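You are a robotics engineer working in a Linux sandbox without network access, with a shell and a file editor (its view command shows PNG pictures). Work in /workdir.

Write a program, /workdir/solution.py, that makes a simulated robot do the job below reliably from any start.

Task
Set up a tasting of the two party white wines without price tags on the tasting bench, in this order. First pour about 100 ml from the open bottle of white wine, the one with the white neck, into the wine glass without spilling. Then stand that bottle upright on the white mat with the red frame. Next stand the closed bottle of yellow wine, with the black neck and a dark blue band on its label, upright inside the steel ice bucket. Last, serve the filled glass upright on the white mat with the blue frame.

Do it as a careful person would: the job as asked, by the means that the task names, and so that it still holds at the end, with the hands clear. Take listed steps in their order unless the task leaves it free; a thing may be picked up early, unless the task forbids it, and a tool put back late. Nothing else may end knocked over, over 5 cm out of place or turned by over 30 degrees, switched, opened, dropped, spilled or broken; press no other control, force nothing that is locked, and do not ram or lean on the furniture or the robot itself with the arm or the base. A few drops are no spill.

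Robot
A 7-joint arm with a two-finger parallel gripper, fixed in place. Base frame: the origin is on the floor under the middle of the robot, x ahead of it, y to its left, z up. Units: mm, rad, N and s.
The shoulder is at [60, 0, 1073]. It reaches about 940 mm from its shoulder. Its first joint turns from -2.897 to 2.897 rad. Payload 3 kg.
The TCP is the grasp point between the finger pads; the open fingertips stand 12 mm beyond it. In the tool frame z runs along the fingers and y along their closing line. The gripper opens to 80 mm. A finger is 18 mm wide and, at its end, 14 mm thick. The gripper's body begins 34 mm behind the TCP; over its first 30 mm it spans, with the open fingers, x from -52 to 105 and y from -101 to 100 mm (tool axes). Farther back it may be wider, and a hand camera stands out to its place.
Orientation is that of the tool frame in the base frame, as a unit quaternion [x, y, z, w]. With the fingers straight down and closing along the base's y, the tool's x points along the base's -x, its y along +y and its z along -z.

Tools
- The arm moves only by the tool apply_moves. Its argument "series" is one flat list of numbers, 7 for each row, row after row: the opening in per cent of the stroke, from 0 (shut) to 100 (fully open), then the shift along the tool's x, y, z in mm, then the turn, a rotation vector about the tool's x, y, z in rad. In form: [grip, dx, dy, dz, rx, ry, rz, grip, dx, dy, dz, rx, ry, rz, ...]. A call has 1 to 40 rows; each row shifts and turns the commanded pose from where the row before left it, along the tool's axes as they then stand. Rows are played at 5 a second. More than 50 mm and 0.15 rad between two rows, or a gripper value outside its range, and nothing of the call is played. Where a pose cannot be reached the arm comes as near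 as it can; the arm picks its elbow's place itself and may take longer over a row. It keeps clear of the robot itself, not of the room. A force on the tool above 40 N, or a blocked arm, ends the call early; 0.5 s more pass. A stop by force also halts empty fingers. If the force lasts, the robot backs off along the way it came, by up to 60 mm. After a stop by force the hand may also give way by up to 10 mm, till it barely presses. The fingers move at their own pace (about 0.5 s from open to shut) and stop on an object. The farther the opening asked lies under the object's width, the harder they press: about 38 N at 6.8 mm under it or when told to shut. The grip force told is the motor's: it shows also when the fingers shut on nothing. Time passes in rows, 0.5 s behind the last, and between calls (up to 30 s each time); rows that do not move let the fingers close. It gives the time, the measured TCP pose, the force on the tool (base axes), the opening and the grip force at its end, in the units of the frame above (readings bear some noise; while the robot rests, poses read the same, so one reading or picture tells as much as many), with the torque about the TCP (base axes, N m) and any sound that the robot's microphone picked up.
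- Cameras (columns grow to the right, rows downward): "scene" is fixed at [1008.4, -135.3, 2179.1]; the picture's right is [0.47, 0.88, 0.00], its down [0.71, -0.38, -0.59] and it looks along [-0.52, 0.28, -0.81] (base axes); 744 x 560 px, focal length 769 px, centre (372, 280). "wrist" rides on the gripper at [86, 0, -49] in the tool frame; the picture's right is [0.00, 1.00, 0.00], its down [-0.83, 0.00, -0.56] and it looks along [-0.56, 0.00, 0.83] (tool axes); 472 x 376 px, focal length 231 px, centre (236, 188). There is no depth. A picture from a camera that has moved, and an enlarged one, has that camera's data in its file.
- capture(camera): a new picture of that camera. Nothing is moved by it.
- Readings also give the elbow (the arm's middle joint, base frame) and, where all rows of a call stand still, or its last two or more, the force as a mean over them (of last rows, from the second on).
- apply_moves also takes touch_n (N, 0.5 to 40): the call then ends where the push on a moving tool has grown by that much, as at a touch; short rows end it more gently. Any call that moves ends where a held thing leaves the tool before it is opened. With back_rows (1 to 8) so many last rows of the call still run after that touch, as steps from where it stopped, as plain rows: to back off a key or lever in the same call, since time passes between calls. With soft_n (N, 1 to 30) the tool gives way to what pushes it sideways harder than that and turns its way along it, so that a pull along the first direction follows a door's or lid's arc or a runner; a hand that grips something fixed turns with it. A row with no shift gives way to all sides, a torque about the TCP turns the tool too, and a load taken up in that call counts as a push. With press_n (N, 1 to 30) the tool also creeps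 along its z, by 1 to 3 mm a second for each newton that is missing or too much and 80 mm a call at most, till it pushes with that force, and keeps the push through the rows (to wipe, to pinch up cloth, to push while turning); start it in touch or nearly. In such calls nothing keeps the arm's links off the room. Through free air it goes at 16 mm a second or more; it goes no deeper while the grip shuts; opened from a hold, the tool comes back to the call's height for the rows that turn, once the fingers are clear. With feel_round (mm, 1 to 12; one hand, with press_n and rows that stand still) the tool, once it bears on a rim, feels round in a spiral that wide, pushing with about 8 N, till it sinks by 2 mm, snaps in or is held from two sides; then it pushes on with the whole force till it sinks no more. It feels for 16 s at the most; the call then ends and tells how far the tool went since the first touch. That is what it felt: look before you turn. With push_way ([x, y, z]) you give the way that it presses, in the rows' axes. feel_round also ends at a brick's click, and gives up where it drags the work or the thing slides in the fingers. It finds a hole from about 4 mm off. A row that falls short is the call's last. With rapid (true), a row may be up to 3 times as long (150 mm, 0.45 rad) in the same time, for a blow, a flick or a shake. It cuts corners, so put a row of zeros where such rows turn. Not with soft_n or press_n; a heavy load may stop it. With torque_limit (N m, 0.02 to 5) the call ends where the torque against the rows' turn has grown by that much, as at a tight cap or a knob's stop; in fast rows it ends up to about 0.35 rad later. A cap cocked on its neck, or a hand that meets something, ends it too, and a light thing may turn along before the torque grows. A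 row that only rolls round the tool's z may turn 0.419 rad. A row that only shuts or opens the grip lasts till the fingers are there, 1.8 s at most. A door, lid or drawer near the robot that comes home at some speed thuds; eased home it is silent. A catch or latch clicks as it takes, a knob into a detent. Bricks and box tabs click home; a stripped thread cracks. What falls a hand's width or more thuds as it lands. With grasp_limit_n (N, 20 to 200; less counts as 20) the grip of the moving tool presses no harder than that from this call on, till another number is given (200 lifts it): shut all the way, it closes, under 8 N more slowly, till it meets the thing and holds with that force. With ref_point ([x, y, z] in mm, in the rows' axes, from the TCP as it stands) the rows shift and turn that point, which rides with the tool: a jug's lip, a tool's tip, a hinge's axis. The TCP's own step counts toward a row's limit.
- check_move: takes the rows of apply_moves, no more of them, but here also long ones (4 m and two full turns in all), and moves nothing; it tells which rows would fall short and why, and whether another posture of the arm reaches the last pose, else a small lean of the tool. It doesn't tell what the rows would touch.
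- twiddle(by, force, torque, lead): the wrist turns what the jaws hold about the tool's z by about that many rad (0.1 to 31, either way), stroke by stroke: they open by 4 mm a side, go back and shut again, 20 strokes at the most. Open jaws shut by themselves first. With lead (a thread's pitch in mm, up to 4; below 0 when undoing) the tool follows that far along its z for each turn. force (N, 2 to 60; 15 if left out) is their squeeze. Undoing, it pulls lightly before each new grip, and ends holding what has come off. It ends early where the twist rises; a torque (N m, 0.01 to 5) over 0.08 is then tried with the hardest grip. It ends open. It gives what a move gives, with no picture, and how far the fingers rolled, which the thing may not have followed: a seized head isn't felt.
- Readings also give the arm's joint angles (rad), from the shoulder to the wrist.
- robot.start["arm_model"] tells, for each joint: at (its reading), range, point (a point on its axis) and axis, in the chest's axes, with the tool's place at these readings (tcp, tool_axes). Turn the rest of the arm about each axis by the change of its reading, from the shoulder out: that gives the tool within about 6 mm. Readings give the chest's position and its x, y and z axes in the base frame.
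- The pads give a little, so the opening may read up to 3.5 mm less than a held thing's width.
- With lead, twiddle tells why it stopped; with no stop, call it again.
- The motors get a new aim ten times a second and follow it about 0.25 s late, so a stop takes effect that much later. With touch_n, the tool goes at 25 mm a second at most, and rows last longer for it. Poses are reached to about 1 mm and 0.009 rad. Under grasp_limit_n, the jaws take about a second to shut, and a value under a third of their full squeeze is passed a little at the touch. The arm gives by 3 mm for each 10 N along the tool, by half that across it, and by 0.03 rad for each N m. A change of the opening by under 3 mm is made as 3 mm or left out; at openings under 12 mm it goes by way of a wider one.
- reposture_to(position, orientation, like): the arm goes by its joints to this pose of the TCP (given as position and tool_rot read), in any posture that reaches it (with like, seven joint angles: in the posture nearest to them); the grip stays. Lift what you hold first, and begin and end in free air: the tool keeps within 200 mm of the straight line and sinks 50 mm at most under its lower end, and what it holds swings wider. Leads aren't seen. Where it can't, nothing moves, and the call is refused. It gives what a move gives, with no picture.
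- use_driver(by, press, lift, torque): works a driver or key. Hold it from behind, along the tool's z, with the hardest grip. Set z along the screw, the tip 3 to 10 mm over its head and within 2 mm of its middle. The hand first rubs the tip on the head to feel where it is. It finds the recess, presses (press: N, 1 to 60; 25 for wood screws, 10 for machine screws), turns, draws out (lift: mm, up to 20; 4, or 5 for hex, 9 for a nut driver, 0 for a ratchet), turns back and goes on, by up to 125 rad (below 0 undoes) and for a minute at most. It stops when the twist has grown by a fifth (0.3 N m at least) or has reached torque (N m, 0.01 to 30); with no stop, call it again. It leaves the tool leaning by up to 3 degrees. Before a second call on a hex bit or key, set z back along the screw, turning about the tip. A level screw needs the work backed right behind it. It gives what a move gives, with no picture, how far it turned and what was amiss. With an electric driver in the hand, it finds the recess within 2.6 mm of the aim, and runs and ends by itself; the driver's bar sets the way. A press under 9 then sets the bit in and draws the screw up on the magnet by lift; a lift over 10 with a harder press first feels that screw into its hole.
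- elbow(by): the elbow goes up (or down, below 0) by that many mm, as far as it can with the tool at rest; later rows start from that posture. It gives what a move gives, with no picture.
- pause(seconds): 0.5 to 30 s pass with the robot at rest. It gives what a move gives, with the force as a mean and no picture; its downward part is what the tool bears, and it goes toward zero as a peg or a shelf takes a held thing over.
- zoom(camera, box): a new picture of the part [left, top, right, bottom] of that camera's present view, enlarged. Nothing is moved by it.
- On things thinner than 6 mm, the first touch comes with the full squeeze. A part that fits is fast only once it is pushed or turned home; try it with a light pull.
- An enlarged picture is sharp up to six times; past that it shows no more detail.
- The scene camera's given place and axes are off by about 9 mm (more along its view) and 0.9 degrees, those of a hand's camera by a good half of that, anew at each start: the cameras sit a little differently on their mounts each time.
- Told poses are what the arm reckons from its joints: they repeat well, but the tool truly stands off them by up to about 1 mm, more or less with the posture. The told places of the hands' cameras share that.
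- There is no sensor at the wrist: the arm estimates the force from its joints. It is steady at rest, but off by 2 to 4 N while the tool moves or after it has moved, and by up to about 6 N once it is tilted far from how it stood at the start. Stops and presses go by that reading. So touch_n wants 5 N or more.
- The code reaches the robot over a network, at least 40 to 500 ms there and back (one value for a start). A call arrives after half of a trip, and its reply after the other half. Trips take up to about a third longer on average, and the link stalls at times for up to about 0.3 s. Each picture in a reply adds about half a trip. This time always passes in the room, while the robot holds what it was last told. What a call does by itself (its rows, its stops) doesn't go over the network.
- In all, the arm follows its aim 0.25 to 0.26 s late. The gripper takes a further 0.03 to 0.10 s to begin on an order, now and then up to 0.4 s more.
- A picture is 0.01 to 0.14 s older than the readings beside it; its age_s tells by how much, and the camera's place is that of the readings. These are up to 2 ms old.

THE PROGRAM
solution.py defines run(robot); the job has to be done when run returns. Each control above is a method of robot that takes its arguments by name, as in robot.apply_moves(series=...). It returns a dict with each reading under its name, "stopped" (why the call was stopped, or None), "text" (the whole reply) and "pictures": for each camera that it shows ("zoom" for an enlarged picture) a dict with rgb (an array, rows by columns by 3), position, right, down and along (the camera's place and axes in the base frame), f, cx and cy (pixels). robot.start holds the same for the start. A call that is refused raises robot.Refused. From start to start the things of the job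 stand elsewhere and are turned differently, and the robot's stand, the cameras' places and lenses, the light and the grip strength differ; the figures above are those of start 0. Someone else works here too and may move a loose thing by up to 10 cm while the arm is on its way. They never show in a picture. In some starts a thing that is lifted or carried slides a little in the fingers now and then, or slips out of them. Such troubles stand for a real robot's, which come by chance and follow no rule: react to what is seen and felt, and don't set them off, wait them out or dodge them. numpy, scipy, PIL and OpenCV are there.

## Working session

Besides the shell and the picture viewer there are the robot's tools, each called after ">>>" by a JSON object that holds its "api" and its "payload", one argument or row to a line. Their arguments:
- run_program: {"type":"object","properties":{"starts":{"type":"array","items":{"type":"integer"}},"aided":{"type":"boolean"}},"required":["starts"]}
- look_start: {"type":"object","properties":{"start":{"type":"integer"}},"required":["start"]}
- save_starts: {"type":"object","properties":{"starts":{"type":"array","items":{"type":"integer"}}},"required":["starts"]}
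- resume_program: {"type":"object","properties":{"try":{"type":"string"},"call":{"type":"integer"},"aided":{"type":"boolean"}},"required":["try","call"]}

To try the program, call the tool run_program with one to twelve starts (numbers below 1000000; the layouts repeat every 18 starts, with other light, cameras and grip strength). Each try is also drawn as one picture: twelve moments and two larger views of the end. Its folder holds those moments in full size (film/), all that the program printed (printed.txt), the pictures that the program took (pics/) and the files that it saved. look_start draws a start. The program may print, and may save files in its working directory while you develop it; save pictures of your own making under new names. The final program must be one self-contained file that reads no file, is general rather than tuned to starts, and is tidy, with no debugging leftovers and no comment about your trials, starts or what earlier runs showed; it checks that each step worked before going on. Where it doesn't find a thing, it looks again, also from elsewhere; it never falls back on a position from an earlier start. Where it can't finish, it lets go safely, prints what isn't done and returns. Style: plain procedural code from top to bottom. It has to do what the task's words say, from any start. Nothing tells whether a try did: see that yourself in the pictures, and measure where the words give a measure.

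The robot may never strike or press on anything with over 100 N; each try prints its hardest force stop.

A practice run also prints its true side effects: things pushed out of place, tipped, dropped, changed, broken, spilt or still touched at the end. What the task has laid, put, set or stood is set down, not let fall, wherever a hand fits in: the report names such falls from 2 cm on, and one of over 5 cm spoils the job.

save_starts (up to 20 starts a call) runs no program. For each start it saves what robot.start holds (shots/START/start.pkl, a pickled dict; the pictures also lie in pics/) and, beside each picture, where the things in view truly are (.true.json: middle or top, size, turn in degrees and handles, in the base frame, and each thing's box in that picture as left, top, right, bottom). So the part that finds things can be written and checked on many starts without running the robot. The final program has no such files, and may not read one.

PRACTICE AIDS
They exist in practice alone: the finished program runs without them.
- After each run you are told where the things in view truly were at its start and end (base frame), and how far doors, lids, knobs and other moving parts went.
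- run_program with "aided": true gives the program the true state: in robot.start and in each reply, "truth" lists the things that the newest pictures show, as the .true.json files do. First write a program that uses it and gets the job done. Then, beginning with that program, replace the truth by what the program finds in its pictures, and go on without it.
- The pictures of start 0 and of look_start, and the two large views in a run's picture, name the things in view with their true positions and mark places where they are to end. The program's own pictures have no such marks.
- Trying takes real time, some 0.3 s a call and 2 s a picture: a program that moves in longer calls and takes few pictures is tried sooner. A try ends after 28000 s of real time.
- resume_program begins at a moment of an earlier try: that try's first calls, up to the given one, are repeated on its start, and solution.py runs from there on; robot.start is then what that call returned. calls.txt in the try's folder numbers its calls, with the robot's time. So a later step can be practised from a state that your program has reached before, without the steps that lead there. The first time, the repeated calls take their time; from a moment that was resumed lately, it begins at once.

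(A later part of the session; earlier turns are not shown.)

View /workdir/pics/a.png

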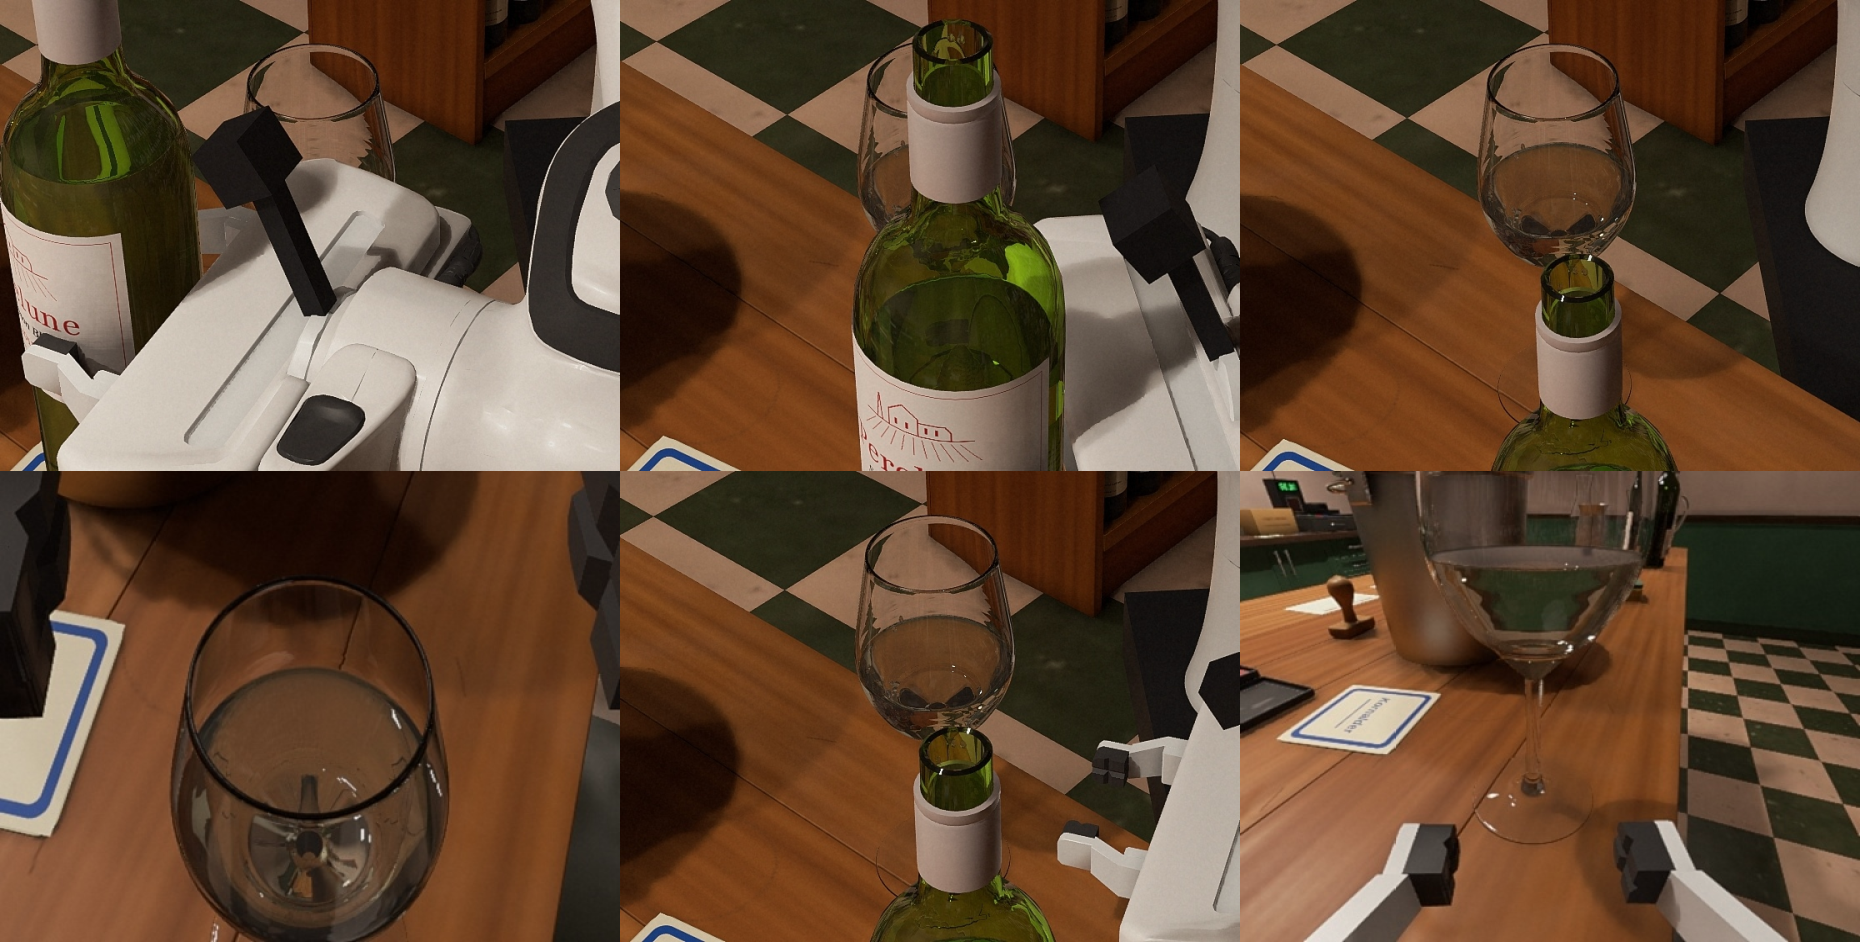

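```bash
cd /workdir; ls; wc -l src/* dev/*; cat mk.sh; cat src/1_head.py src/2_arm.py src/3_vision.py
```

```text
dev
mk.sh
pics
runs
shots
solution.py
src
start0
    52 src/1_head.py
   121 src/2_arm.py
   214 src/3_vision.py
   120 src/4_look.py
   156 src/5_plan.py
   381 src/6_job.py
   104 dev/base.py
    53 dev/c1.py
    27 dev/c2.py
     1 dev/cal18.pkl
     0 dev/cal19.pkl
     3 dev/cal20.pkl
     0 dev/cal21.pkl
     0 dev/cal22.pkl
     0 dev/cal23.pkl
     1 dev/cal24.pkl
     0 dev/cal25.pkl
     0 dev/cal26.pkl
     1 dev/cal27.pkl
     0 dev/cal28.pkl
     0 dev/cal29.pkl
     0 dev/cal30.pkl
     2 dev/cal31.pkl
     2 dev/cal32.pkl
     0 dev/cal33.pkl
     0 dev/cal34.pkl
     0 dev/cal35.pkl
    21 dev/g1.py
    21 dev/k1.py
    20 dev/layouts.py
    11 dev/mont.py
    27 dev/p1.py
    22 dev/p2.py
    28 dev/p3.py
    23 dev/p4.py
    32 dev/p5.py
    14 dev/p6.py
    30 dev/p7.py
    24 dev/p8.py
    16 dev/p9.py
    31 dev/t1.py
     4 dev/t10.py
    15 dev/t2.py
    24 dev/t3.py
    15 dev/t4.py
    21 dev/t5.py
    18 dev/t6.py
    18 dev/t7.py
    13 dev/t8.py
    24 dev/t9.py
    73 dev/trace.py
    10 dev/vw.py
     2 dev/x007.npy
  1795 total
#!/bin/sh
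cd /workdir; cat src/[1-6]_*.py > solution.py; [ "$1" = final ] || cat dev/trace.py >> solution.py
python -c "import ast;ast.parse(open('solution.py').read())"
"""Wine tasting: pour 100 ml, then set the two bottles and the glass in their places.

Lengths are in mm, angles in rad, volumes in ml. Heights of shapes count from their foot.
"""
from types import SimpleNamespace

import cv2
import numpy as np
from scipy.ndimage import gaussian_filter1d
from scipy.optimize import least_squares
from scipy.spatial.transform import Rotation

UP = np.array([0.0, 0.0, 1.0])
BENCH_GUESS = 930.0             # first guess of the bench's height; the survey measures it
MAT_FRAME = 39.05               # from a mat's middle to the middle of its printed frame
MAT_TOP = 1.5
MATS = ("red mat", "blue mat")

# profile: (height, radius) of the outline. rings: (height, radius, half angle of the visible arc).
# The fine ones show only from near. solids: (radius, top) of cylinders that enclose the thing.
SHAPES = {
    "bucket": dict(
        profile=[(0, 77.5), (175, 88.7), (190, 89.0)],
        levels=[*range(15, 170, 20)],
        rings=[(189, 90.0, np.pi), (0, 78.0, 1.2)],
        solids=[(104, 192)]),
    "open bottle": dict(
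        profile=[(6, 37.3), (186, 37.3), (200, 34.5), (210, 27.5), (218, 20.0), (226, 16.0),
                 (238, 14.8), (275, 15.0), (277, 12.6), (293, 12.6)],
        levels=[*range(12, 190, 16), 196, 205, 214, 232, 243, 250, 257, 264, 271, 283, 289],
        rings=[(2, 36.0, 1.2), (239, 15.0, 1.2), (276, 15.0, 1.2), (293, 12.0, np.pi)],
        solids=[(37.5, 205), (28, 222), (16, 294)]),
    "closed bottle": dict(
        profile=[(6, 37.3), (184, 37.3), (200, 33.0), (210, 26.0), (220, 17.5), (228, 15.0),
                 (238, 14.6), (296, 14.8)],
        levels=[*range(12, 190, 16), 196, 205, 214, 232, *range(242, 295, 7)],
        rings=[(2, 36.0, 1.2), (238, 14.6, 1.2), (296, 11.5, np.pi)],
        solids=[(37.5, 205), (28, 222), (16, 297)]),
    "glass": dict(
        profile=[(15, 3.8), (82, 3.8), (90, 10.0), (100, 20.0), (110, 29.0), (120, 35.0), (130, 38.5),
                 (140, 39.8), (150, 39.4), (160, 38.2), (170, 37.0), (185, 35.0), (205, 31.5)],
        levels=[*range(114, 200, 8)],
        rings=[(205, 31.0, np.pi)],
        fine_levels=[25, 35, 45, 55, 65, 75, 98, 106],
        fine_rings=[(1.5, 37.0, np.pi)],
        solids=[(41, 206)]),
}


class Trouble(Exception):
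    """A step can't be done or didn't work."""


# ---------------------------------------------------------------- the arm's model

# Balls (x, y, z, radius) that enclose the hand and the wrist, in the tool frame.
HAND_BALLS = np.array(
    [(0, y, -55, 23) for y in np.linspace(-81, 81, 7)]
    + [(0, y, -80, 33) for y in np.linspace(-74, 74, 5)]
    + [(0, 100, -95, 20), (0, 70, -125, 25), (10, -75, -130, 35), (-33, 0, -52, 20), (55, 0, -78, 16),
       (90, 0, -62, 22), (0, 0, -120, 47), (0, 0, -160, 47), (0, 0, -200, 51), (0, 0, -235, 51)], float)
# Balls (back along the forearm, out along the wrist's axis, radius), from the wrist's middle.
FOREARM_BALLS = np.array(
    [(0, -15, 52), (0, 30, 54), (0, 78, 54), (60, 80, 48), (125, 72, 46), (190, 45, 58), (255, 0, 62),
     (320, 0, 62), (384, 0, 62)], float)
MAST = (-166.0, 169.0, 28.0)    # x, y and radius of the camera mast on the robot's stand
SHOULDER = np.array([60.0, 0.0])
LEVEL_TOOL = np.array([[0.0, 0.0, 1.0], [0.0, -1.0, 0.0], [1.0, 0.0, 0.0]])


def turn(vector):
    return Rotation.from_rotvec(vector).as_matrix()


def heading(angle):
    """Level unit vector(s) with this azimuth."""
    return np.stack([np.cos(angle), np.sin(angle), np.zeros_like(angle)], -1)


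def attitude(angles):
    """Tool axes for (azimuth, pitch, roll): fingers along the azimuth and pitched down, the camera on top."""
    return Rotation.from_euler("ZYX", angles).as_matrix() @ LEVEL_TOOL


def poses(point, azimuth, pitch=0.0, roll=0.0, tip=(0.0, 0.0, 0.0)):
    """Tool pose(s) (x, y, z, azimuth, pitch, roll) that put the tool frame's point tip at point."""
    angles = np.stack(np.broadcast_arrays(azimuth, pitch, roll), -1).astype(float)
    return np.concatenate([point - attitude(angles) @ np.array(tip, float), angles], -1)


def at_height(pose, z):
    """The same pose(s) at another height."""
    pose = np.array(pose, float)
    pose[..., 2] = z
    return pose


def polar(point):
    """Level distance and azimuth of point(s) from the shoulder."""
    x, y = np.moveaxis(point[..., :2] - SHOULDER, -1, 0)
    return np.hypot(x, y), np.arctan2(y, x)


def arm_model(start):
    model, chest = start["arm_model"], np.array(start["chest position"], float)
    axes = np.array(model["axis"], float)
    axes /= np.linalg.norm(axes, axis=1, keepdims=True)
    return SimpleNamespace(
        at=np.array(model["at"]), range=np.array(model["range"]), points=np.array(model["point"]) + chest,
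        axes=axes, skews=np.array([np.cross(np.eye(3), a) for a in axes]), tcp=np.array(model["tcp"]) + chest,
        tool=Rotation.from_matrix(np.array(model["tool_axes"]).T).as_matrix())


def forward(arm, q):
    """For rows of joint angles: the TCP, the tool's axes, and each joint's point and axis."""
    rot, shift = np.tile(np.eye(3), (len(q), 1, 1)), np.zeros((len(q), 3))
    points, axes = [], []
    for i, skew in enumerate(arm.skews):
        points.append(rot @ arm.points[i] + shift)
        axes.append(rot @ arm.axes[i])
        angle = (q[:, i] - arm.at[i])[:, None, None]
        rot = rot @ (np.eye(3) + np.sin(angle) * skew + (1 - np.cos(angle)) * (skew @ skew))
        shift = points[-1] - rot @ arm.points[i]
    return rot @ arm.tcp + shift, rot @ arm.tool, np.stack(points, 1), np.stack(axes, 1)


def solve(arm, q, place, rot, rounds, relax=0.0):
    """Joint angles near q for the tool pose(s), and how far each still misses.

    With relax, the spare freedom draws the joints away from their limits.
    """
    middle, half = arm.range.mean(1), np.ptp(arm.range, axis=1) / 2
    for k in range(rounds + 1):
        tcp, tool, points, axes = forward(arm, q)
        twist = Rotation.from_matrix(rot @ tool.transpose(0, 2, 1)).as_rotvec()
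        miss = np.hstack([(place - tcp) / 300, twist])
        if k == rounds:
            return q, np.linalg.norm(miss, axis=1)
        jac = np.concatenate([np.cross(axes, tcp[:, None] - points) / 300, axes], 2)
        inverse = jac @ np.linalg.inv(jac.transpose(0, 2, 1) @ jac + 1e-3 * np.eye(6))
        pull = -(relax if k < rounds - 3 else 0.0) * ((q - middle) / half) ** 3
        step = pull + (inverse @ (miss[..., None] - jac.transpose(0, 2, 1) @ pull[..., None]))[..., 0]
        step *= np.minimum(1, 0.4 / (np.abs(step).max(1, keepdims=True) + 1e-9))
        q = np.clip(q + step, arm.range[:, 0], arm.range[:, 1])


def shape_balls(name):
    """Heights and radii of balls on a thing's axis that fill its outline."""
    heights, radii = np.array(SHAPES[name]["profile"]).T
    if name == "bucket":
        return np.array([70.0, 100.0, 130.0]), np.array([78.0, 88.0, 90.0])
    if name == "glass":
        return np.array([5.0, 60.0, 135.0, 175.0]), np.array([37.0, 8.0, 41.0, 38.0])
    at = np.array([20, 45, 70, 95, 120, 145, 165, 183, 222, 240, 260, 280], float)
    return at, np.interp(at, heights, radii)


def robot_balls(arm, q, width, load=None):
    """Balls round the robot for rows of joint angles: middles, radii and the part that each is of."""
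    tcp, tool, points, axes = forward(arm, q)
    fingers = [(0, side * (width / 2 + out), z, 12) for side in (-1, 1) for out, z in ((8, 1), (14, -20))]
    riding, parts = np.vstack([HAND_BALLS, fingers]), ["hand"] * (len(HAND_BALLS) + 4)
    if load is not None:
        heights, radii = shape_balls(load.name)
        riding = np.vstack([riding, np.column_stack([load.foot + heights[:, None] * load.axis, radii])])
        parts += ["load"] * len(radii)
    forearm = (points[:, 4:5] - FOREARM_BALLS[:, :1] * axes[:, 4:5] + FOREARM_BALLS[:, 1:2] * axes[:, 5:6])
    upper = points[:, 1:2] + np.array([[0], [0.3], [0.6], [0.85]]) * (points[:, 2:3] - points[:, 1:2])
    elbow = points[:, 3:4] + np.array([[-35], [35]]) * axes[:, 3:4]
    middles = np.concatenate([tcp[:, None] + riding[:, :3] @ tool.transpose(0, 2, 1), forearm, upper, elbow], 1)
    radii = np.concatenate([riding[:, 3], FOREARM_BALLS[:, 2], [85, 68, 62, 60, 60, 60]])
    return middles, radii, np.array(parts + ["arm"] * (len(radii) - len(parts)))


# ---------------------------------------------------------------- pictures

def make_view(job, picture, camera):
    """A picture with its camera's data and the robot's own bulk at that time."""
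    middles, radii, parts = robot_balls(job.arm, joints(job)[None], job.reading["width"], job.load)
    return SimpleNamespace(
        camera=camera, rgb=np.asarray(picture["rgb"], np.float32), origin=np.array(picture["position"], float),
        axes=np.column_stack([picture["right"], picture["down"], picture["along"]]), f=picture["f"],
        centre=np.array([picture["cx"], picture["cy"]]) - 0.5, balls=np.column_stack([middles[0], radii]),
        owners=np.where(parts == "load", job.load.name if job.load else "", "robot"))


def frame(job, view):
    """The camera's place and axes, corrected for how it sits on its mount."""
    fix = job.fix[view.camera]
    return view.origin + view.axes @ fix[:3], view.axes @ turn(fix[3:])


def project(job, view, points):
    """Pixels and depths of points."""
    origin, axes = frame(job, view)
    local = (points - origin.astype(points.dtype)) @ axes.astype(points.dtype)
    depth = np.maximum(local[..., 2], 1.0)
    return local[..., :2] * (view.f / depth)[..., None] + view.centre.astype(points.dtype), depth


def rays(job, view, pixels):
    """The camera's place and, for each pixel, the step along its ray per unit of depth."""
    origin, axes = frame(job, view)
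    flat = (pixels - view.centre) / view.f
    return origin, np.concatenate([flat, np.ones_like(flat[..., :1])], -1) @ axes.T


def sample(image, pixels):
    """An image's values at an (n, m, 2) array of pixels; zero outside it."""
    return cv2.remap(image, np.ascontiguousarray(pixels, np.float32), None, cv2.INTER_LINEAR)


def free_depth(job, view, but):
    """For each pixel, the depth of the robot or of a solid thing other than the one named."""
    balls = [view.balls[view.owners != but]]
    for name, foot in job.at.items():
        if name not in (but, "glass", *MATS, *view.owners):
            heights, radii = shape_balls(name)
            balls.append(np.column_stack([foot + heights[:, None] * UP, radii]))
    balls = np.vstack(balls)
    rows, columns = view.rgb.shape[:2]
    pixels = np.stack(np.meshgrid(np.arange(1.5, columns, 4), np.arange(1.5, rows, 4)), -1)
    origin, steps = rays(job, view, pixels)
    length = np.linalg.norm(steps, axis=-1, keepdims=True)
    offsets = balls[:, :3] - origin
    outside = (offsets ** 2).sum(1) - (balls[:, 3] + 2) ** 2
    along = steps / length @ offsets.T
    depth = np.where((along > 0) & (outside > 0) & (along ** 2 > outside), along / length, 1e4).min(-1)
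    depth = cv2.resize(depth.astype(np.float32), (columns, rows), interpolation=cv2.INTER_NEAREST)
    depth[:2] = depth[-2:] = depth[:, :2] = depth[:, -2:] = 0
    return depth


# ---------------------------------------------------------------- mats and calibration

def frame_colour(rgb, name):
    """How strongly each pixel has the colour of this mat's frame."""
    red, green, blue = np.moveaxis(np.log(rgb + 12), -1, 0)
    return red - green if name == "red mat" else blue - red


def find_mat(job, views, name, middle, span):
    """The best match for a mat within span of middle: its score, foot and yaw."""
    ticks = np.arange(-span - 50, span + 51, 2, dtype=np.float32)
    x, y = np.meshgrid(middle[0] + ticks, middle[1] + ticks)
    plane = np.stack([x, y, np.full_like(x, job.bench + MAT_TOP)], -1).astype(np.float32)
    ridges, seen = np.zeros(x.shape, np.float32), np.zeros(x.shape, np.float32)
    for view in views:
        pixels, depth = project(job, view, plane)
        rgb = sample(view.rgb, pixels)
        visible = sample(free_depth(job, view, name), pixels) > depth
        tint = cv2.morphologyEx(frame_colour(rgb, name), cv2.MORPH_TOPHAT, np.ones((7, 7)))
        dark = cv2.morphologyEx(np.log(rgb[..., 1] + 12), cv2.MORPH_BLACKHAT, np.ones((7, 7)))
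        ridges += np.clip(np.minimum(tint, dark) / 0.25 - 0.2, 0, 1) * visible
        seen += visible
    u, v = np.meshgrid(np.arange(-60, 61, 2), np.arange(-60, 61, 2))
    best = (0.0, np.append(middle[:2], job.bench), 0.0)
    for yaw in np.radians(np.arange(0, 90, 5)):
        reach = np.maximum(abs(u * np.cos(yaw) + v * np.sin(yaw)), abs(v * np.cos(yaw) - u * np.sin(yaw)))
        band = (abs(reach - MAT_FRAME) < 2).astype(np.float32)
        beside = (abs(abs(reach - MAT_FRAME) - 7.5) < 1.5).astype(np.float32)
        band, beside = band / band.sum(), beside / beside.sum()
        score = cv2.filter2D(ridges, -1, band - beside) / np.maximum(cv2.filter2D(seen, -1, band), 0.5)
        score = score[25:-25, 25:-25]
        i, j = np.unravel_index(score.argmax(), score.shape)
        if score[i, j] > best[0]:
            best = (float(score[i, j]), np.array([x[0, j + 25], y[i + 25, 0], job.bench], float), yaw)
    return best


def frame_pixels(job, view, name, foot, yaw):
    """Pixels on the middle line of a mat's frame, and the azimuth of the side that each is on."""
    sides = np.repeat(yaw + np.arange(4) * np.pi / 2, 9)
    along = np.tile(np.linspace(-26, 26, 9), 4)[:, None]
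    across = MAT_FRAME + np.arange(-10, 10.01, 0.2)
    points = foot + MAT_TOP * UP + along * heading(sides + np.pi / 2)
    pixels, depth = project(job, view, points[:, None] + across[:, None] * heading(sides)[:, None])
    visible = (sample(free_depth(job, view, name), pixels) > depth).all(1)
    shade = gaussian_filter1d(np.log(sample(view.rgb, pixels)[..., 1] + 12), 3, axis=1)
    dip = gaussian_filter1d(np.minimum(shade[:, :-44], shade[:, 44:]) - shade[:, 22:-22], 2, axis=1)
    good = visible & (dip.max(1) > 0.25)
    return pixels[np.arange(len(sides)), dip.argmax(1) + 22][good], sides[good]


def calibrate(job, sightings):
    """Fit both cameras' mounting errors, the bench's height and the mats to (view, mat, foot, yaw) sightings."""
    marks = [(view, MATS.index(name), *frame_pixels(job, view, name, foot, yaw)) for view, name, foot, yaw in sightings]
    first = [next((*foot[:2], yaw) for _, seen, foot, yaw in sightings if seen == name) for name in MATS]

    def misfit(values):
        job.fix = {"wrist": values[:6], "scene": values[6:12]}
        errors = [values[:12] / np.repeat([4, 0.008, 10, 0.016], 3) * 0.3, [(values[12] - BENCH_GUESS) * 0.3]]
        for view, k, pixels, sides in marks:
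            x, y, yaw = values[13 + 3 * k:16 + 3 * k]
            origin, steps = rays(job, view, pixels)
            points = origin + steps * ((values[12] + MAT_TOP - origin[2]) / steps[:, 2:])
            outward = heading(yaw + np.round((sides - yaw) / (np.pi / 2)) * np.pi / 2)
            errors.append((((points - [x, y, 0]) * outward).sum(1) - MAT_FRAME) / 3)
        return np.concatenate(errors)

    values = np.concatenate([np.zeros(12), [job.bench], *first])
    for loss, scale in (("soft_l1", 1.0), ("cauchy", 0.3)):
        values = least_squares(misfit, values, loss=loss, f_scale=scale, x_scale="jac").x
    error = 3 * np.median(abs(misfit(values)[13:]))
    job.bench = values[12]
    for k, name in enumerate(MATS):
        job.at[name] = np.array([*values[13 + 3 * k:15 + 3 * k], job.bench])
    return error


# ---------------------------------------------------------------- round things

def outline(name, feet, eye, near):
    """Points on the outlines of things standing at feet, as seen from eye, and normals across them."""
    shape = SHAPES[name]
    heights, radii = np.array(shape["profile"]).T
    z = np.tile(shape["levels"] + near * shape.get("fine_levels", []), 2).astype(float)
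    r = np.interp(z, heights, radii)
    slope = (np.interp(z + 1, heights, radii) - np.interp(z - 1, heights, radii)) / 2
    to_eye = eye - feet
    facing = np.arctan2(to_eye[:, 1], to_eye[:, 0])[:, None]
    cosine = (r + slope * (to_eye[:, 2:] - z)) / np.hypot(to_eye[:, :1], to_eye[:, 1:2])
    outward = heading(facing + np.repeat([-1, 1], len(z) // 2) * np.arccos(np.clip(cosine, -1, 1)))
    points = [feet[:, None] + outward * r[:, None] + z[:, None] * UP]
    normals = [(outward - slope[:, None] * UP) * (abs(cosine) < 1)[..., None]]
    for height, radius, arc in shape["rings"] + near * shape.get("fine_rings", []):
        count = int(arc * np.sqrt(radius) * 1.4)
        angles = facing + (np.arange(count) + 0.5 - count / 2) * 2 * arc / count
        points.append(feet[:, None] + heading(angles) * radius + height * UP)
        normals.append(np.cross(heading(angles + np.pi / 2), points[-1] - eye))
    return np.concatenate(points, 1), np.concatenate(normals, 1)


def edge_field(view, blur):
    """Strength and doubled direction of the edges round each pixel, saturating at clear edges."""
    image = cv2.GaussianBlur(np.log(view.rgb + 15), (0, 0), max(0.6, 0.35 * blur))
    gx, gy = cv2.Sobel(image, -1, 1, 0) / 8, cv2.Sobel(image, -1, 0, 1) / 8
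    tensor = np.stack([(gx * gx - gy * gy).sum(-1), (2 * gx * gy).sum(-1), (gx * gx + gy * gy).sum(-1)], -1)
    tensor = cv2.GaussianBlur(tensor, (0, 0), blur)
    return tensor[..., :2] / (tensor[..., 2:] + (0.08 / max(blur, 1.0)) ** 2)


def colour_cues(name, rgb):
    """(heights on the axis, map of the pixels that suit the thing there) for a bottle's colours."""
    red, green, blue = np.moveaxis(cv2.GaussianBlur(rgb, (0, 0), 1.0), -1, 0)
    bright, dull = np.maximum(np.maximum(red, green), blue), np.minimum(np.minimum(red, green), blue)
    if name == "open bottle":
        return [((30, 60, 90, 120, 150, 180, 200), (green > 0.8 * red) & (blue < 0.55 * green) & (green > 20)),
                ((246, 254, 262), (dull > 0.6 * bright) & (bright > 60))]
    if name == "closed bottle":
        return [((30, 60, 90, 120, 150, 180), (green < 0.85 * red) & (blue < 0.5 * green) & (red > 35)),
                ((245, 255, 265, 275), (bright < 75) & (bright - dull < 25))]
    return []


def match(job, views, name, feet, tolerance):
    """How well the views show the thing at each of the feet, and how many whole views' worth that rests on."""
    total, seen = np.zeros(len(feet)), np.zeros(len(feet))
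    for view in views:
        origin, axes = frame(job, view)
        distance = np.linalg.norm(feet.mean(0) + 150 * UP - origin)
        field = edge_field(view, max(0.8, max(tolerance / distance, 0.001) * view.f))
        free, cues = free_depth(job, view, name), colour_cues(name, view.rgb)
        for first in range(0, len(feet), 4000):
            part = slice(first, first + 4000)
            points, normals = outline(name, feet[part], origin, bool(distance < 300))
            pixels, depth = project(job, view, points)
            nx, ny = normals @ axes[:, 0], normals @ axes[:, 1]
            visible = (sample(free, pixels) > depth) & (nx * nx + ny * ny > 1e-9)
            edges = sample(field, pixels)
            fit = (edges[..., 0] * (nx * nx - ny * ny) + edges[..., 1] * 2 * nx * ny) / (nx * nx + ny * ny + 1e-9)
            score = (fit * visible).mean(1)
            for heights, suits in cues:
                pixels, depth = project(job, view, feet[part, None] + np.array(heights)[:, None] * UP)
                hits = (sample(suits.astype(np.float32), pixels) - 0.6) * (sample(free, pixels) > depth)
                score += 0.25 * hits.mean(1)
            total[part] += score
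            seen[part] += visible.mean(1)
    return total, seen


def grid(middle, span, step):
    """Level grid of places within span of middle."""
    ticks = np.arange(-span, span + step / 2, step)
    offsets = np.stack(np.meshgrid(ticks, ticks, [0.0]), -1).reshape(-1, 3)
    return middle + offsets[np.linalg.norm(offsets, axis=1) <= span]
```

```bash
cd /workdir; cat src/4_look.py src/5_plan.py
```

```text
# ---------------------------------------------------------------- looking

GOOD_MATCH = 0.42               # score of a thing's outline from which it counts as found
GOOD_MAT = 0.5


def joints(job):
    return np.array(job.reading["joint angles"], float)


def tool_pose(job):
    return np.array(job.reading["position"], float), Rotation.from_quat(job.reading["tool_rot"]).as_matrix()


def capture(job, camera):
    return make_view(job, job.robot.capture(camera=camera)["pictures"][camera], camera)


def expected_view(job, camera):
    """What a camera's view would be now, for aiming: its pixels are those of the start."""
    picture = dict(job.robot.start["pictures"][camera])
    if camera == "wrist":
        place, axes = tool_pose(job)
        swing = axes @ Rotation.from_quat(job.robot.start["tool_rot"]).as_matrix().T
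        picture["position"] = place + swing @ (np.array(picture["position"]) - job.robot.start["position"])
        picture.update({key: swing @ picture[key] for key in ("right", "down", "along")})
    return make_view(job, picture, camera)


def close_ups(job, name, foot, reach, cameras=("scene", "wrist")):
    """Enlarged pictures of the space within reach of a thing, from the cameras that can see enough of it."""
    wide, top = np.max(SHAPES[name]["solids"], 0) if name in SHAPES else (62, 0)
    ring = heading(np.arange(12) * np.pi / 6) * (wide + reach)
    points = foot + ring + np.linspace(0, top + reach / 4, 5)[:, None, None] * UP
    views = []
    for camera in cameras:
        whole = expected_view(job, camera)
        pixels, depth = project(job, whole, points)
        if (sample(free_depth(job, whole, name), pixels) > depth).mean() > 0.12:
            size = np.array(whole.rgb.shape[1::-1])
            low, high = np.clip(pixels.min((0, 1)), 0, size), np.clip(pixels.max((0, 1)), 0, size)
            share = np.clip(((high - low) / size).max(), 1 / 6, 1)
            low = np.clip((low + high - share * size) / 2, 0, (1 - share) * size)
            box = [int(round(value)) for value in (*low, *(low + share * size))]
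            views.append(make_view(job, job.robot.zoom(camera=camera, box=box)["pictures"]["zoom"], camera))
    return views


def peak(places, scores):
    """The middle of the best-scoring places."""
    weights = np.maximum(scores - 0.9 * scores.max(), 0) * (np.linalg.norm(places - places[scores.argmax()], axis=1) < 4)
    return weights @ places / weights.sum() if weights.any() else places[scores.argmax()]


def judge(job, name, foot):
    """Look closely at a thing said to stand at foot: its score (None if hidden) and its refined foot."""
    views = close_ups(job, name, foot, 20)
    if not views:
        return None, foot
    if name in MATS:
        score, better, _ = find_mat(job, views, name, foot, 10)
        rim = foot + heading(np.arange(16) * np.pi / 8)[None] * 45
        seen = max((sample(free_depth(job, view, name), project(job, view, rim)[0]) > project(job, view, rim)[1]).mean()
                   for view in views)
        return (score * GOOD_MATCH / GOOD_MAT if seen > 0.5 else None), better
    for span, step, tolerance in ((10, 2, 1.5), (3, 0.5, 0.5)):
        feet = grid(foot, span, step)
        total, seen = match(job, views, name, feet, tolerance)
        scores = total / np.maximum(seen, 0.5)
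        foot = peak(feet, scores)
    return (scores.max() if seen.mean() > 0.4 else None), foot


def candidates(job, views, name, middle, span):
    """The few likeliest places for a thing within span of middle."""
    if name in MATS:
        return [find_mat(job, views, name, middle, span)[1]]
    feet = grid(middle, span, 5)
    feet = feet[(polar(feet)[0] > 250) & (polar(feet)[0] < 950)]
    for other, foot in job.at.items():
        if other in SHAPES and other != name and {name, other} != {"bucket", "closed bottle"}:
            feet = feet[np.linalg.norm(feet - foot, axis=1) > 30 + SHAPES[other]["solids"][0][0] * 0.8]
    total, seen = match(job, views, name, feet, 2.0)
    scores, found = total / (seen + 1), []
    for _ in range(3):
        found.append(feet[scores.argmax()])
        scores[np.linalg.norm(feet - found[-1], axis=1) < 25] = -1
    return found


def search(job, views, name, middle, span):
    """Note the thing's place if one of the likeliest places in the views stands a close look."""
    for foot in candidates(job, views, name, middle, span) if views else []:
        score, foot = judge(job, name, foot)
        if score is not None and score > GOOD_MATCH:
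            job.at[name] = foot
            return True
    return False


def recheck(job, name):
    """Bring a thing's place up to date. True if it was seen, None if it is hidden, False if it is gone."""
    score, foot = judge(job, name, job.at[name])
    if score is None:
        return None
    if score > GOOD_MATCH:
        job.at[name] = foot
        return True
    return search(job, close_ups(job, name, job.at[name], 115), name, job.at[name], 125)


def changes(job, names):
    """Look at these things again: the names of those that have moved or are gone."""
    changed = []
    for name in names:
        before = job.at[name]
        if recheck(job, name) is False or np.linalg.norm(job.at[name] - before) > 8:
            changed.append(name)
    return changed

# ---------------------------------------------------------------- planning

# Grasps: the height on the thing, how far beyond the TCP its axis stands, the fingers' pitch,
# the width between them, and their opening on the way in and out.
BODY = SimpleNamespace(height=115, depth=5, pitch=0.0, width=72, opening=80)
NECK = SimpleNamespace(height=256, depth=0, pitch=0.3, width=27, opening=64)
STEM = SimpleNamespace(height=67, depth=5, pitch=0.0, width=6, opening=48)
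STAND_OFF = 85                  # from a grasp back to where the fingers are clear of the thing
CARRY_HEIGHTS = (100, 230, 325)  # of a carried thing's foot over the bench
OFFSETS = np.radians(np.arange(-120, 121, 7.5))  # of the fingers' azimuth from the line out from the shoulder
POUR_TILTS = np.radians([66, 82, 100])
TIGHT = 5.0                     # cost from which a route leaves little room
LIMIT = 1e3                     # cost of a route that can't be taken


def gaps(job, q, width, load, target):
    """For rows of joint angles: the room left to each obstacle, and how far low parts stray into the clutter."""
    middles, radii, parts = robot_balls(job.arm, q, width, load)
    radii = radii + 12 * (parts == "arm")
    under = middles[..., 2] - radii - job.bench
    room = [under[:, parts != "load"].min(1) + 8,
            (np.linalg.norm(middles[..., :2] - MAST[:2], axis=-1) - radii - MAST[2]).min(1) + 8,
            (polar(middles)[0] - radii)[:, parts != "arm"].min(1) - 130]
    for name, foot in job.at.items():
        if name in SHAPES and (load is None or name != load.name):
            counted = {"hand": name != target or load is not None, "load": name != target, "arm": True}
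            wide, top = np.array(SHAPES[name]["solids"]).T[:, :, None, None]
            across = np.linalg.norm(middles[..., :2] - foot[:2], axis=-1) - wide
            above = middles[..., 2] - foot[2] - top
            apart = np.hypot(np.maximum(across, 0), np.maximum(above, 0)) + np.minimum(np.maximum(across, above), 0)
            room.append((apart - radii)[..., [counted[part] for part in parts]].min((0, 2)))
    stray = np.clip((85 - under) / 30, 0, 1) * (polar(middles)[0] + radii - 700)
    return np.stack(room, 1), stray[:, parts != "load"].max(1)


def follow(job, q, route, width, load=None, target=None):
    """Take the arm's model along a batch of routes: the joint angles at their ends, and their costs."""
    room, stray, play, worst = np.inf, 0.0, np.inf, 0.0
    for start, end in zip(route, route[1:]):
        span = abs(end - start).reshape(-1, 6).max(0)
        count = int(max(span[:3].max() / 40, span[3:].max() / 0.2)) + 1
        for share in np.arange(1, count + 1) / count:
            pose = np.broadcast_to(start + (end - start) * share, (len(q), 6))
            q, miss = solve(job.arm, q, pose[:, :3], attitude(pose[:, 3:]), 3)
            here, astray = gaps(job, q, width, load, target)
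            room, stray, worst = np.minimum(room, here), np.maximum(stray, astray), np.maximum(worst, miss)
            play = np.minimum(play, np.minimum(q - job.arm.range[:, 0], job.arm.range[:, 1] - q).min(1))
            play = np.minimum(play, np.minimum(q[:, 3] - 0.55, abs(q[:, 5]) / 2))
    cost = 4 * np.exp(-np.maximum(room, -30) / 10).sum(1) + 2 * np.exp(-play / 0.12) + stray / 150
    return q, cost + LIMIT * ((room.min(1) < 2) | (worst > 0.004))


def cheapest(routes, cost, **others):
    """The cheapest of a batch of routes, with its cost and its entries of the other arrays."""
    best = cost.argmin()
    return SimpleNamespace(route=[np.broadcast_to(pose, (len(cost), 6))[best] for pose in routes], cost=cost[best],
                           **{key: values[best] for key, values in others.items()})


def backed(pose):
    """Grasp pose(s) drawn level back until the fingers are clear."""
    return pose - np.concatenate([STAND_OFF * heading(pose[..., 3]), np.zeros_like(pose[..., 3:])], -1)


def way_up(job, pose):
    """From pose(s) straight up over all things, then to a perch, away from the mast, for changing the posture."""
    bearing = polar(pose)[1]
    offset = (pose[..., 3] - bearing + np.pi) % (2 * np.pi) - np.pi
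    swing = np.minimum(bearing, 1.0) - bearing
    perch = at_height(pose, job.bench + 510)
    perch[..., :2] = SHOULDER + 570 * heading(bearing + swing)[..., :2]
    perch[..., 3] += swing + np.sign(offset) * 0.9 - offset
    return [at_height(pose, job.bench + 400), perch]


def held(name, grasp):
    """A thing as a load: its foot and axis in the tool frame when it is taken as planned."""
    axis = attitude([0, grasp.pitch, 0]).T @ UP
    return SimpleNamespace(name=name, grasp=grasp, axis=axis, foot=grasp.depth * UP - grasp.height * axis)


def plan_pick(job, load, side, swivel):
    """The best way down to a thing, with the fingers turned to one side; its route starts at the perch."""
    bearing = polar(job.at[load.name])[1]
    hold = poses(job.at[load.name], bearing + OFFSETS[OFFSETS * side > 0], load.grasp.pitch, tip=load.foot)
    seed = [bearing - 0.4 * side - swivel, 0.4, swivel, 1.8, 1.6 * side, 1.5, 0.65 * side]
    q, _ = solve(job.arm, np.tile(seed, (len(hold), 1)), hold[:, :3], attitude(hold[:, 3:]), 20)
    route = [hold, backed(hold), *way_up(job, backed(hold))]
    top, first = follow(job, q, route[:2], load.grasp.opening, target=load.name)
    top, second = follow(job, top, route[1:], load.grasp.opening)
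    return cheapest(route[::-1], first + second, q=q, entry=top)


def carry_options(job, pose, load, goal):
    """Azimuths to arrive with at goal, each with a TCP height to carry the load at."""
    azimuths = polar(goal)[1] + OFFSETS
    azimuths += np.round((pose[3] - azimuths) / (2 * np.pi)) * 2 * np.pi
    heights = job.bench + np.array(CARRY_HEIGHTS) - (attitude([0, pose[4], 0]) @ load.foot)[2]
    return [values.ravel() for values in np.meshgrid(azimuths[abs(azimuths - pose[3]) < 2.6], heights)]


def way_across(pose, ends, heights):
    """From pose straight up to each of the heights, and across to over each of the ends."""
    return [pose, at_height(np.tile(pose, (len(ends), 1)), heights), at_height(ends, heights)]


def over_glass(job, load, azimuth, tilt):
    """Pose(s) that hold the open bottle's lip over the glass at this tilt, whose sign is the way it rolls."""
    side = np.sign(tilt)
    over = 205 + 15 + 2 * np.maximum(0, 82 - np.degrees(abs(tilt)))
    point = job.at["glass"] + np.multiply.outer(over, UP) + heading(azimuth + side * np.pi / 2) * 10
    pose = poses(point, azimuth, 0.0, tilt, tip=load.foot + 293 * load.axis)
    pose[..., :3] -= attitude(pose[..., 3:])[..., 1] * 11 * np.asarray(side)[..., None]
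    return pose


def plan_pour(job, q, pose, load):
    """The best way from pose to the glass; its route ends with the bottle upright beside the glass."""
    azimuths, heights = np.tile(carry_options(job, pose, load, job.at["glass"]), 2)
    sides = np.repeat([-1, 1], len(heights) // 2)
    tilted = [over_glass(job, load, azimuths, sides * tilt) for tilt in POUR_TILTS]
    route = way_across(pose, tilted[0] * [1, 1, 1, 1, 1, 0], heights)
    q, first = follow(job, np.tile(q, (len(heights), 1)), route, load.grasp.width, load)
    _, second = follow(job, q, [route[-1], *tilted], load.grasp.width, load)
    return cheapest(route, first + second + (heights - job.bench) / 1000, q=q, side=sides)


def plan_place(job, q, pose, load, spot, into=None):
    """The best way from pose to set the load down on spot and to leave; its route ends where it stands."""
    azimuths, heights = carry_options(job, pose, load, spot)
    down = poses(spot, azimuths, np.arctan2(-load.axis[2], load.axis[0]), tip=load.foot)
    route = [*way_across(pose, down, heights), down]
    q, across = follow(job, np.tile(q, (len(heights), 1)), route[:-1], load.grasp.width, load)
    q, lower = follow(job, q, route[-2:], load.grasp.width, load, into)
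    after = SimpleNamespace(**{**vars(job), "at": {**job.at, load.name: spot}})
    clear, back = follow(after, q, [down, backed(down)], load.grasp.opening, target=load.name)
    _, rise = follow(after, clear, [backed(down), *way_up(job, backed(down))], load.grasp.opening)
    return cheapest(route, across + lower + back + rise + (heights - job.bench) / 1000, q=q)


def plan_step(job, load, spot, into=None, pour=False):
    """The way to pick a thing that makes the pick, the pouring if any, and the setting down cheapest."""
    picks = [plan_pick(job, load, side, swivel) for side in (-1, 1) for swivel in (0.0, 0.6, -0.6)]
    picks.sort(key=lambda pick: pick.cost)
    best = picks[0]
    for pick in picks:
        pick.total, last = pick.cost, pick
        if pick is best or pick.cost < min(best.total - 1, LIMIT):
            if pour:
                last = plan_pour(job, last.q, last.route[-1], load)
                pick.total += last.cost
            cost = plan_place(job, last.q, last.route[-1], load, spot, into).cost
            pick.total += min(cost, TIGHT) if pour else cost
            best = min(best, pick, key=lambda plan: plan.total)
    return best
```

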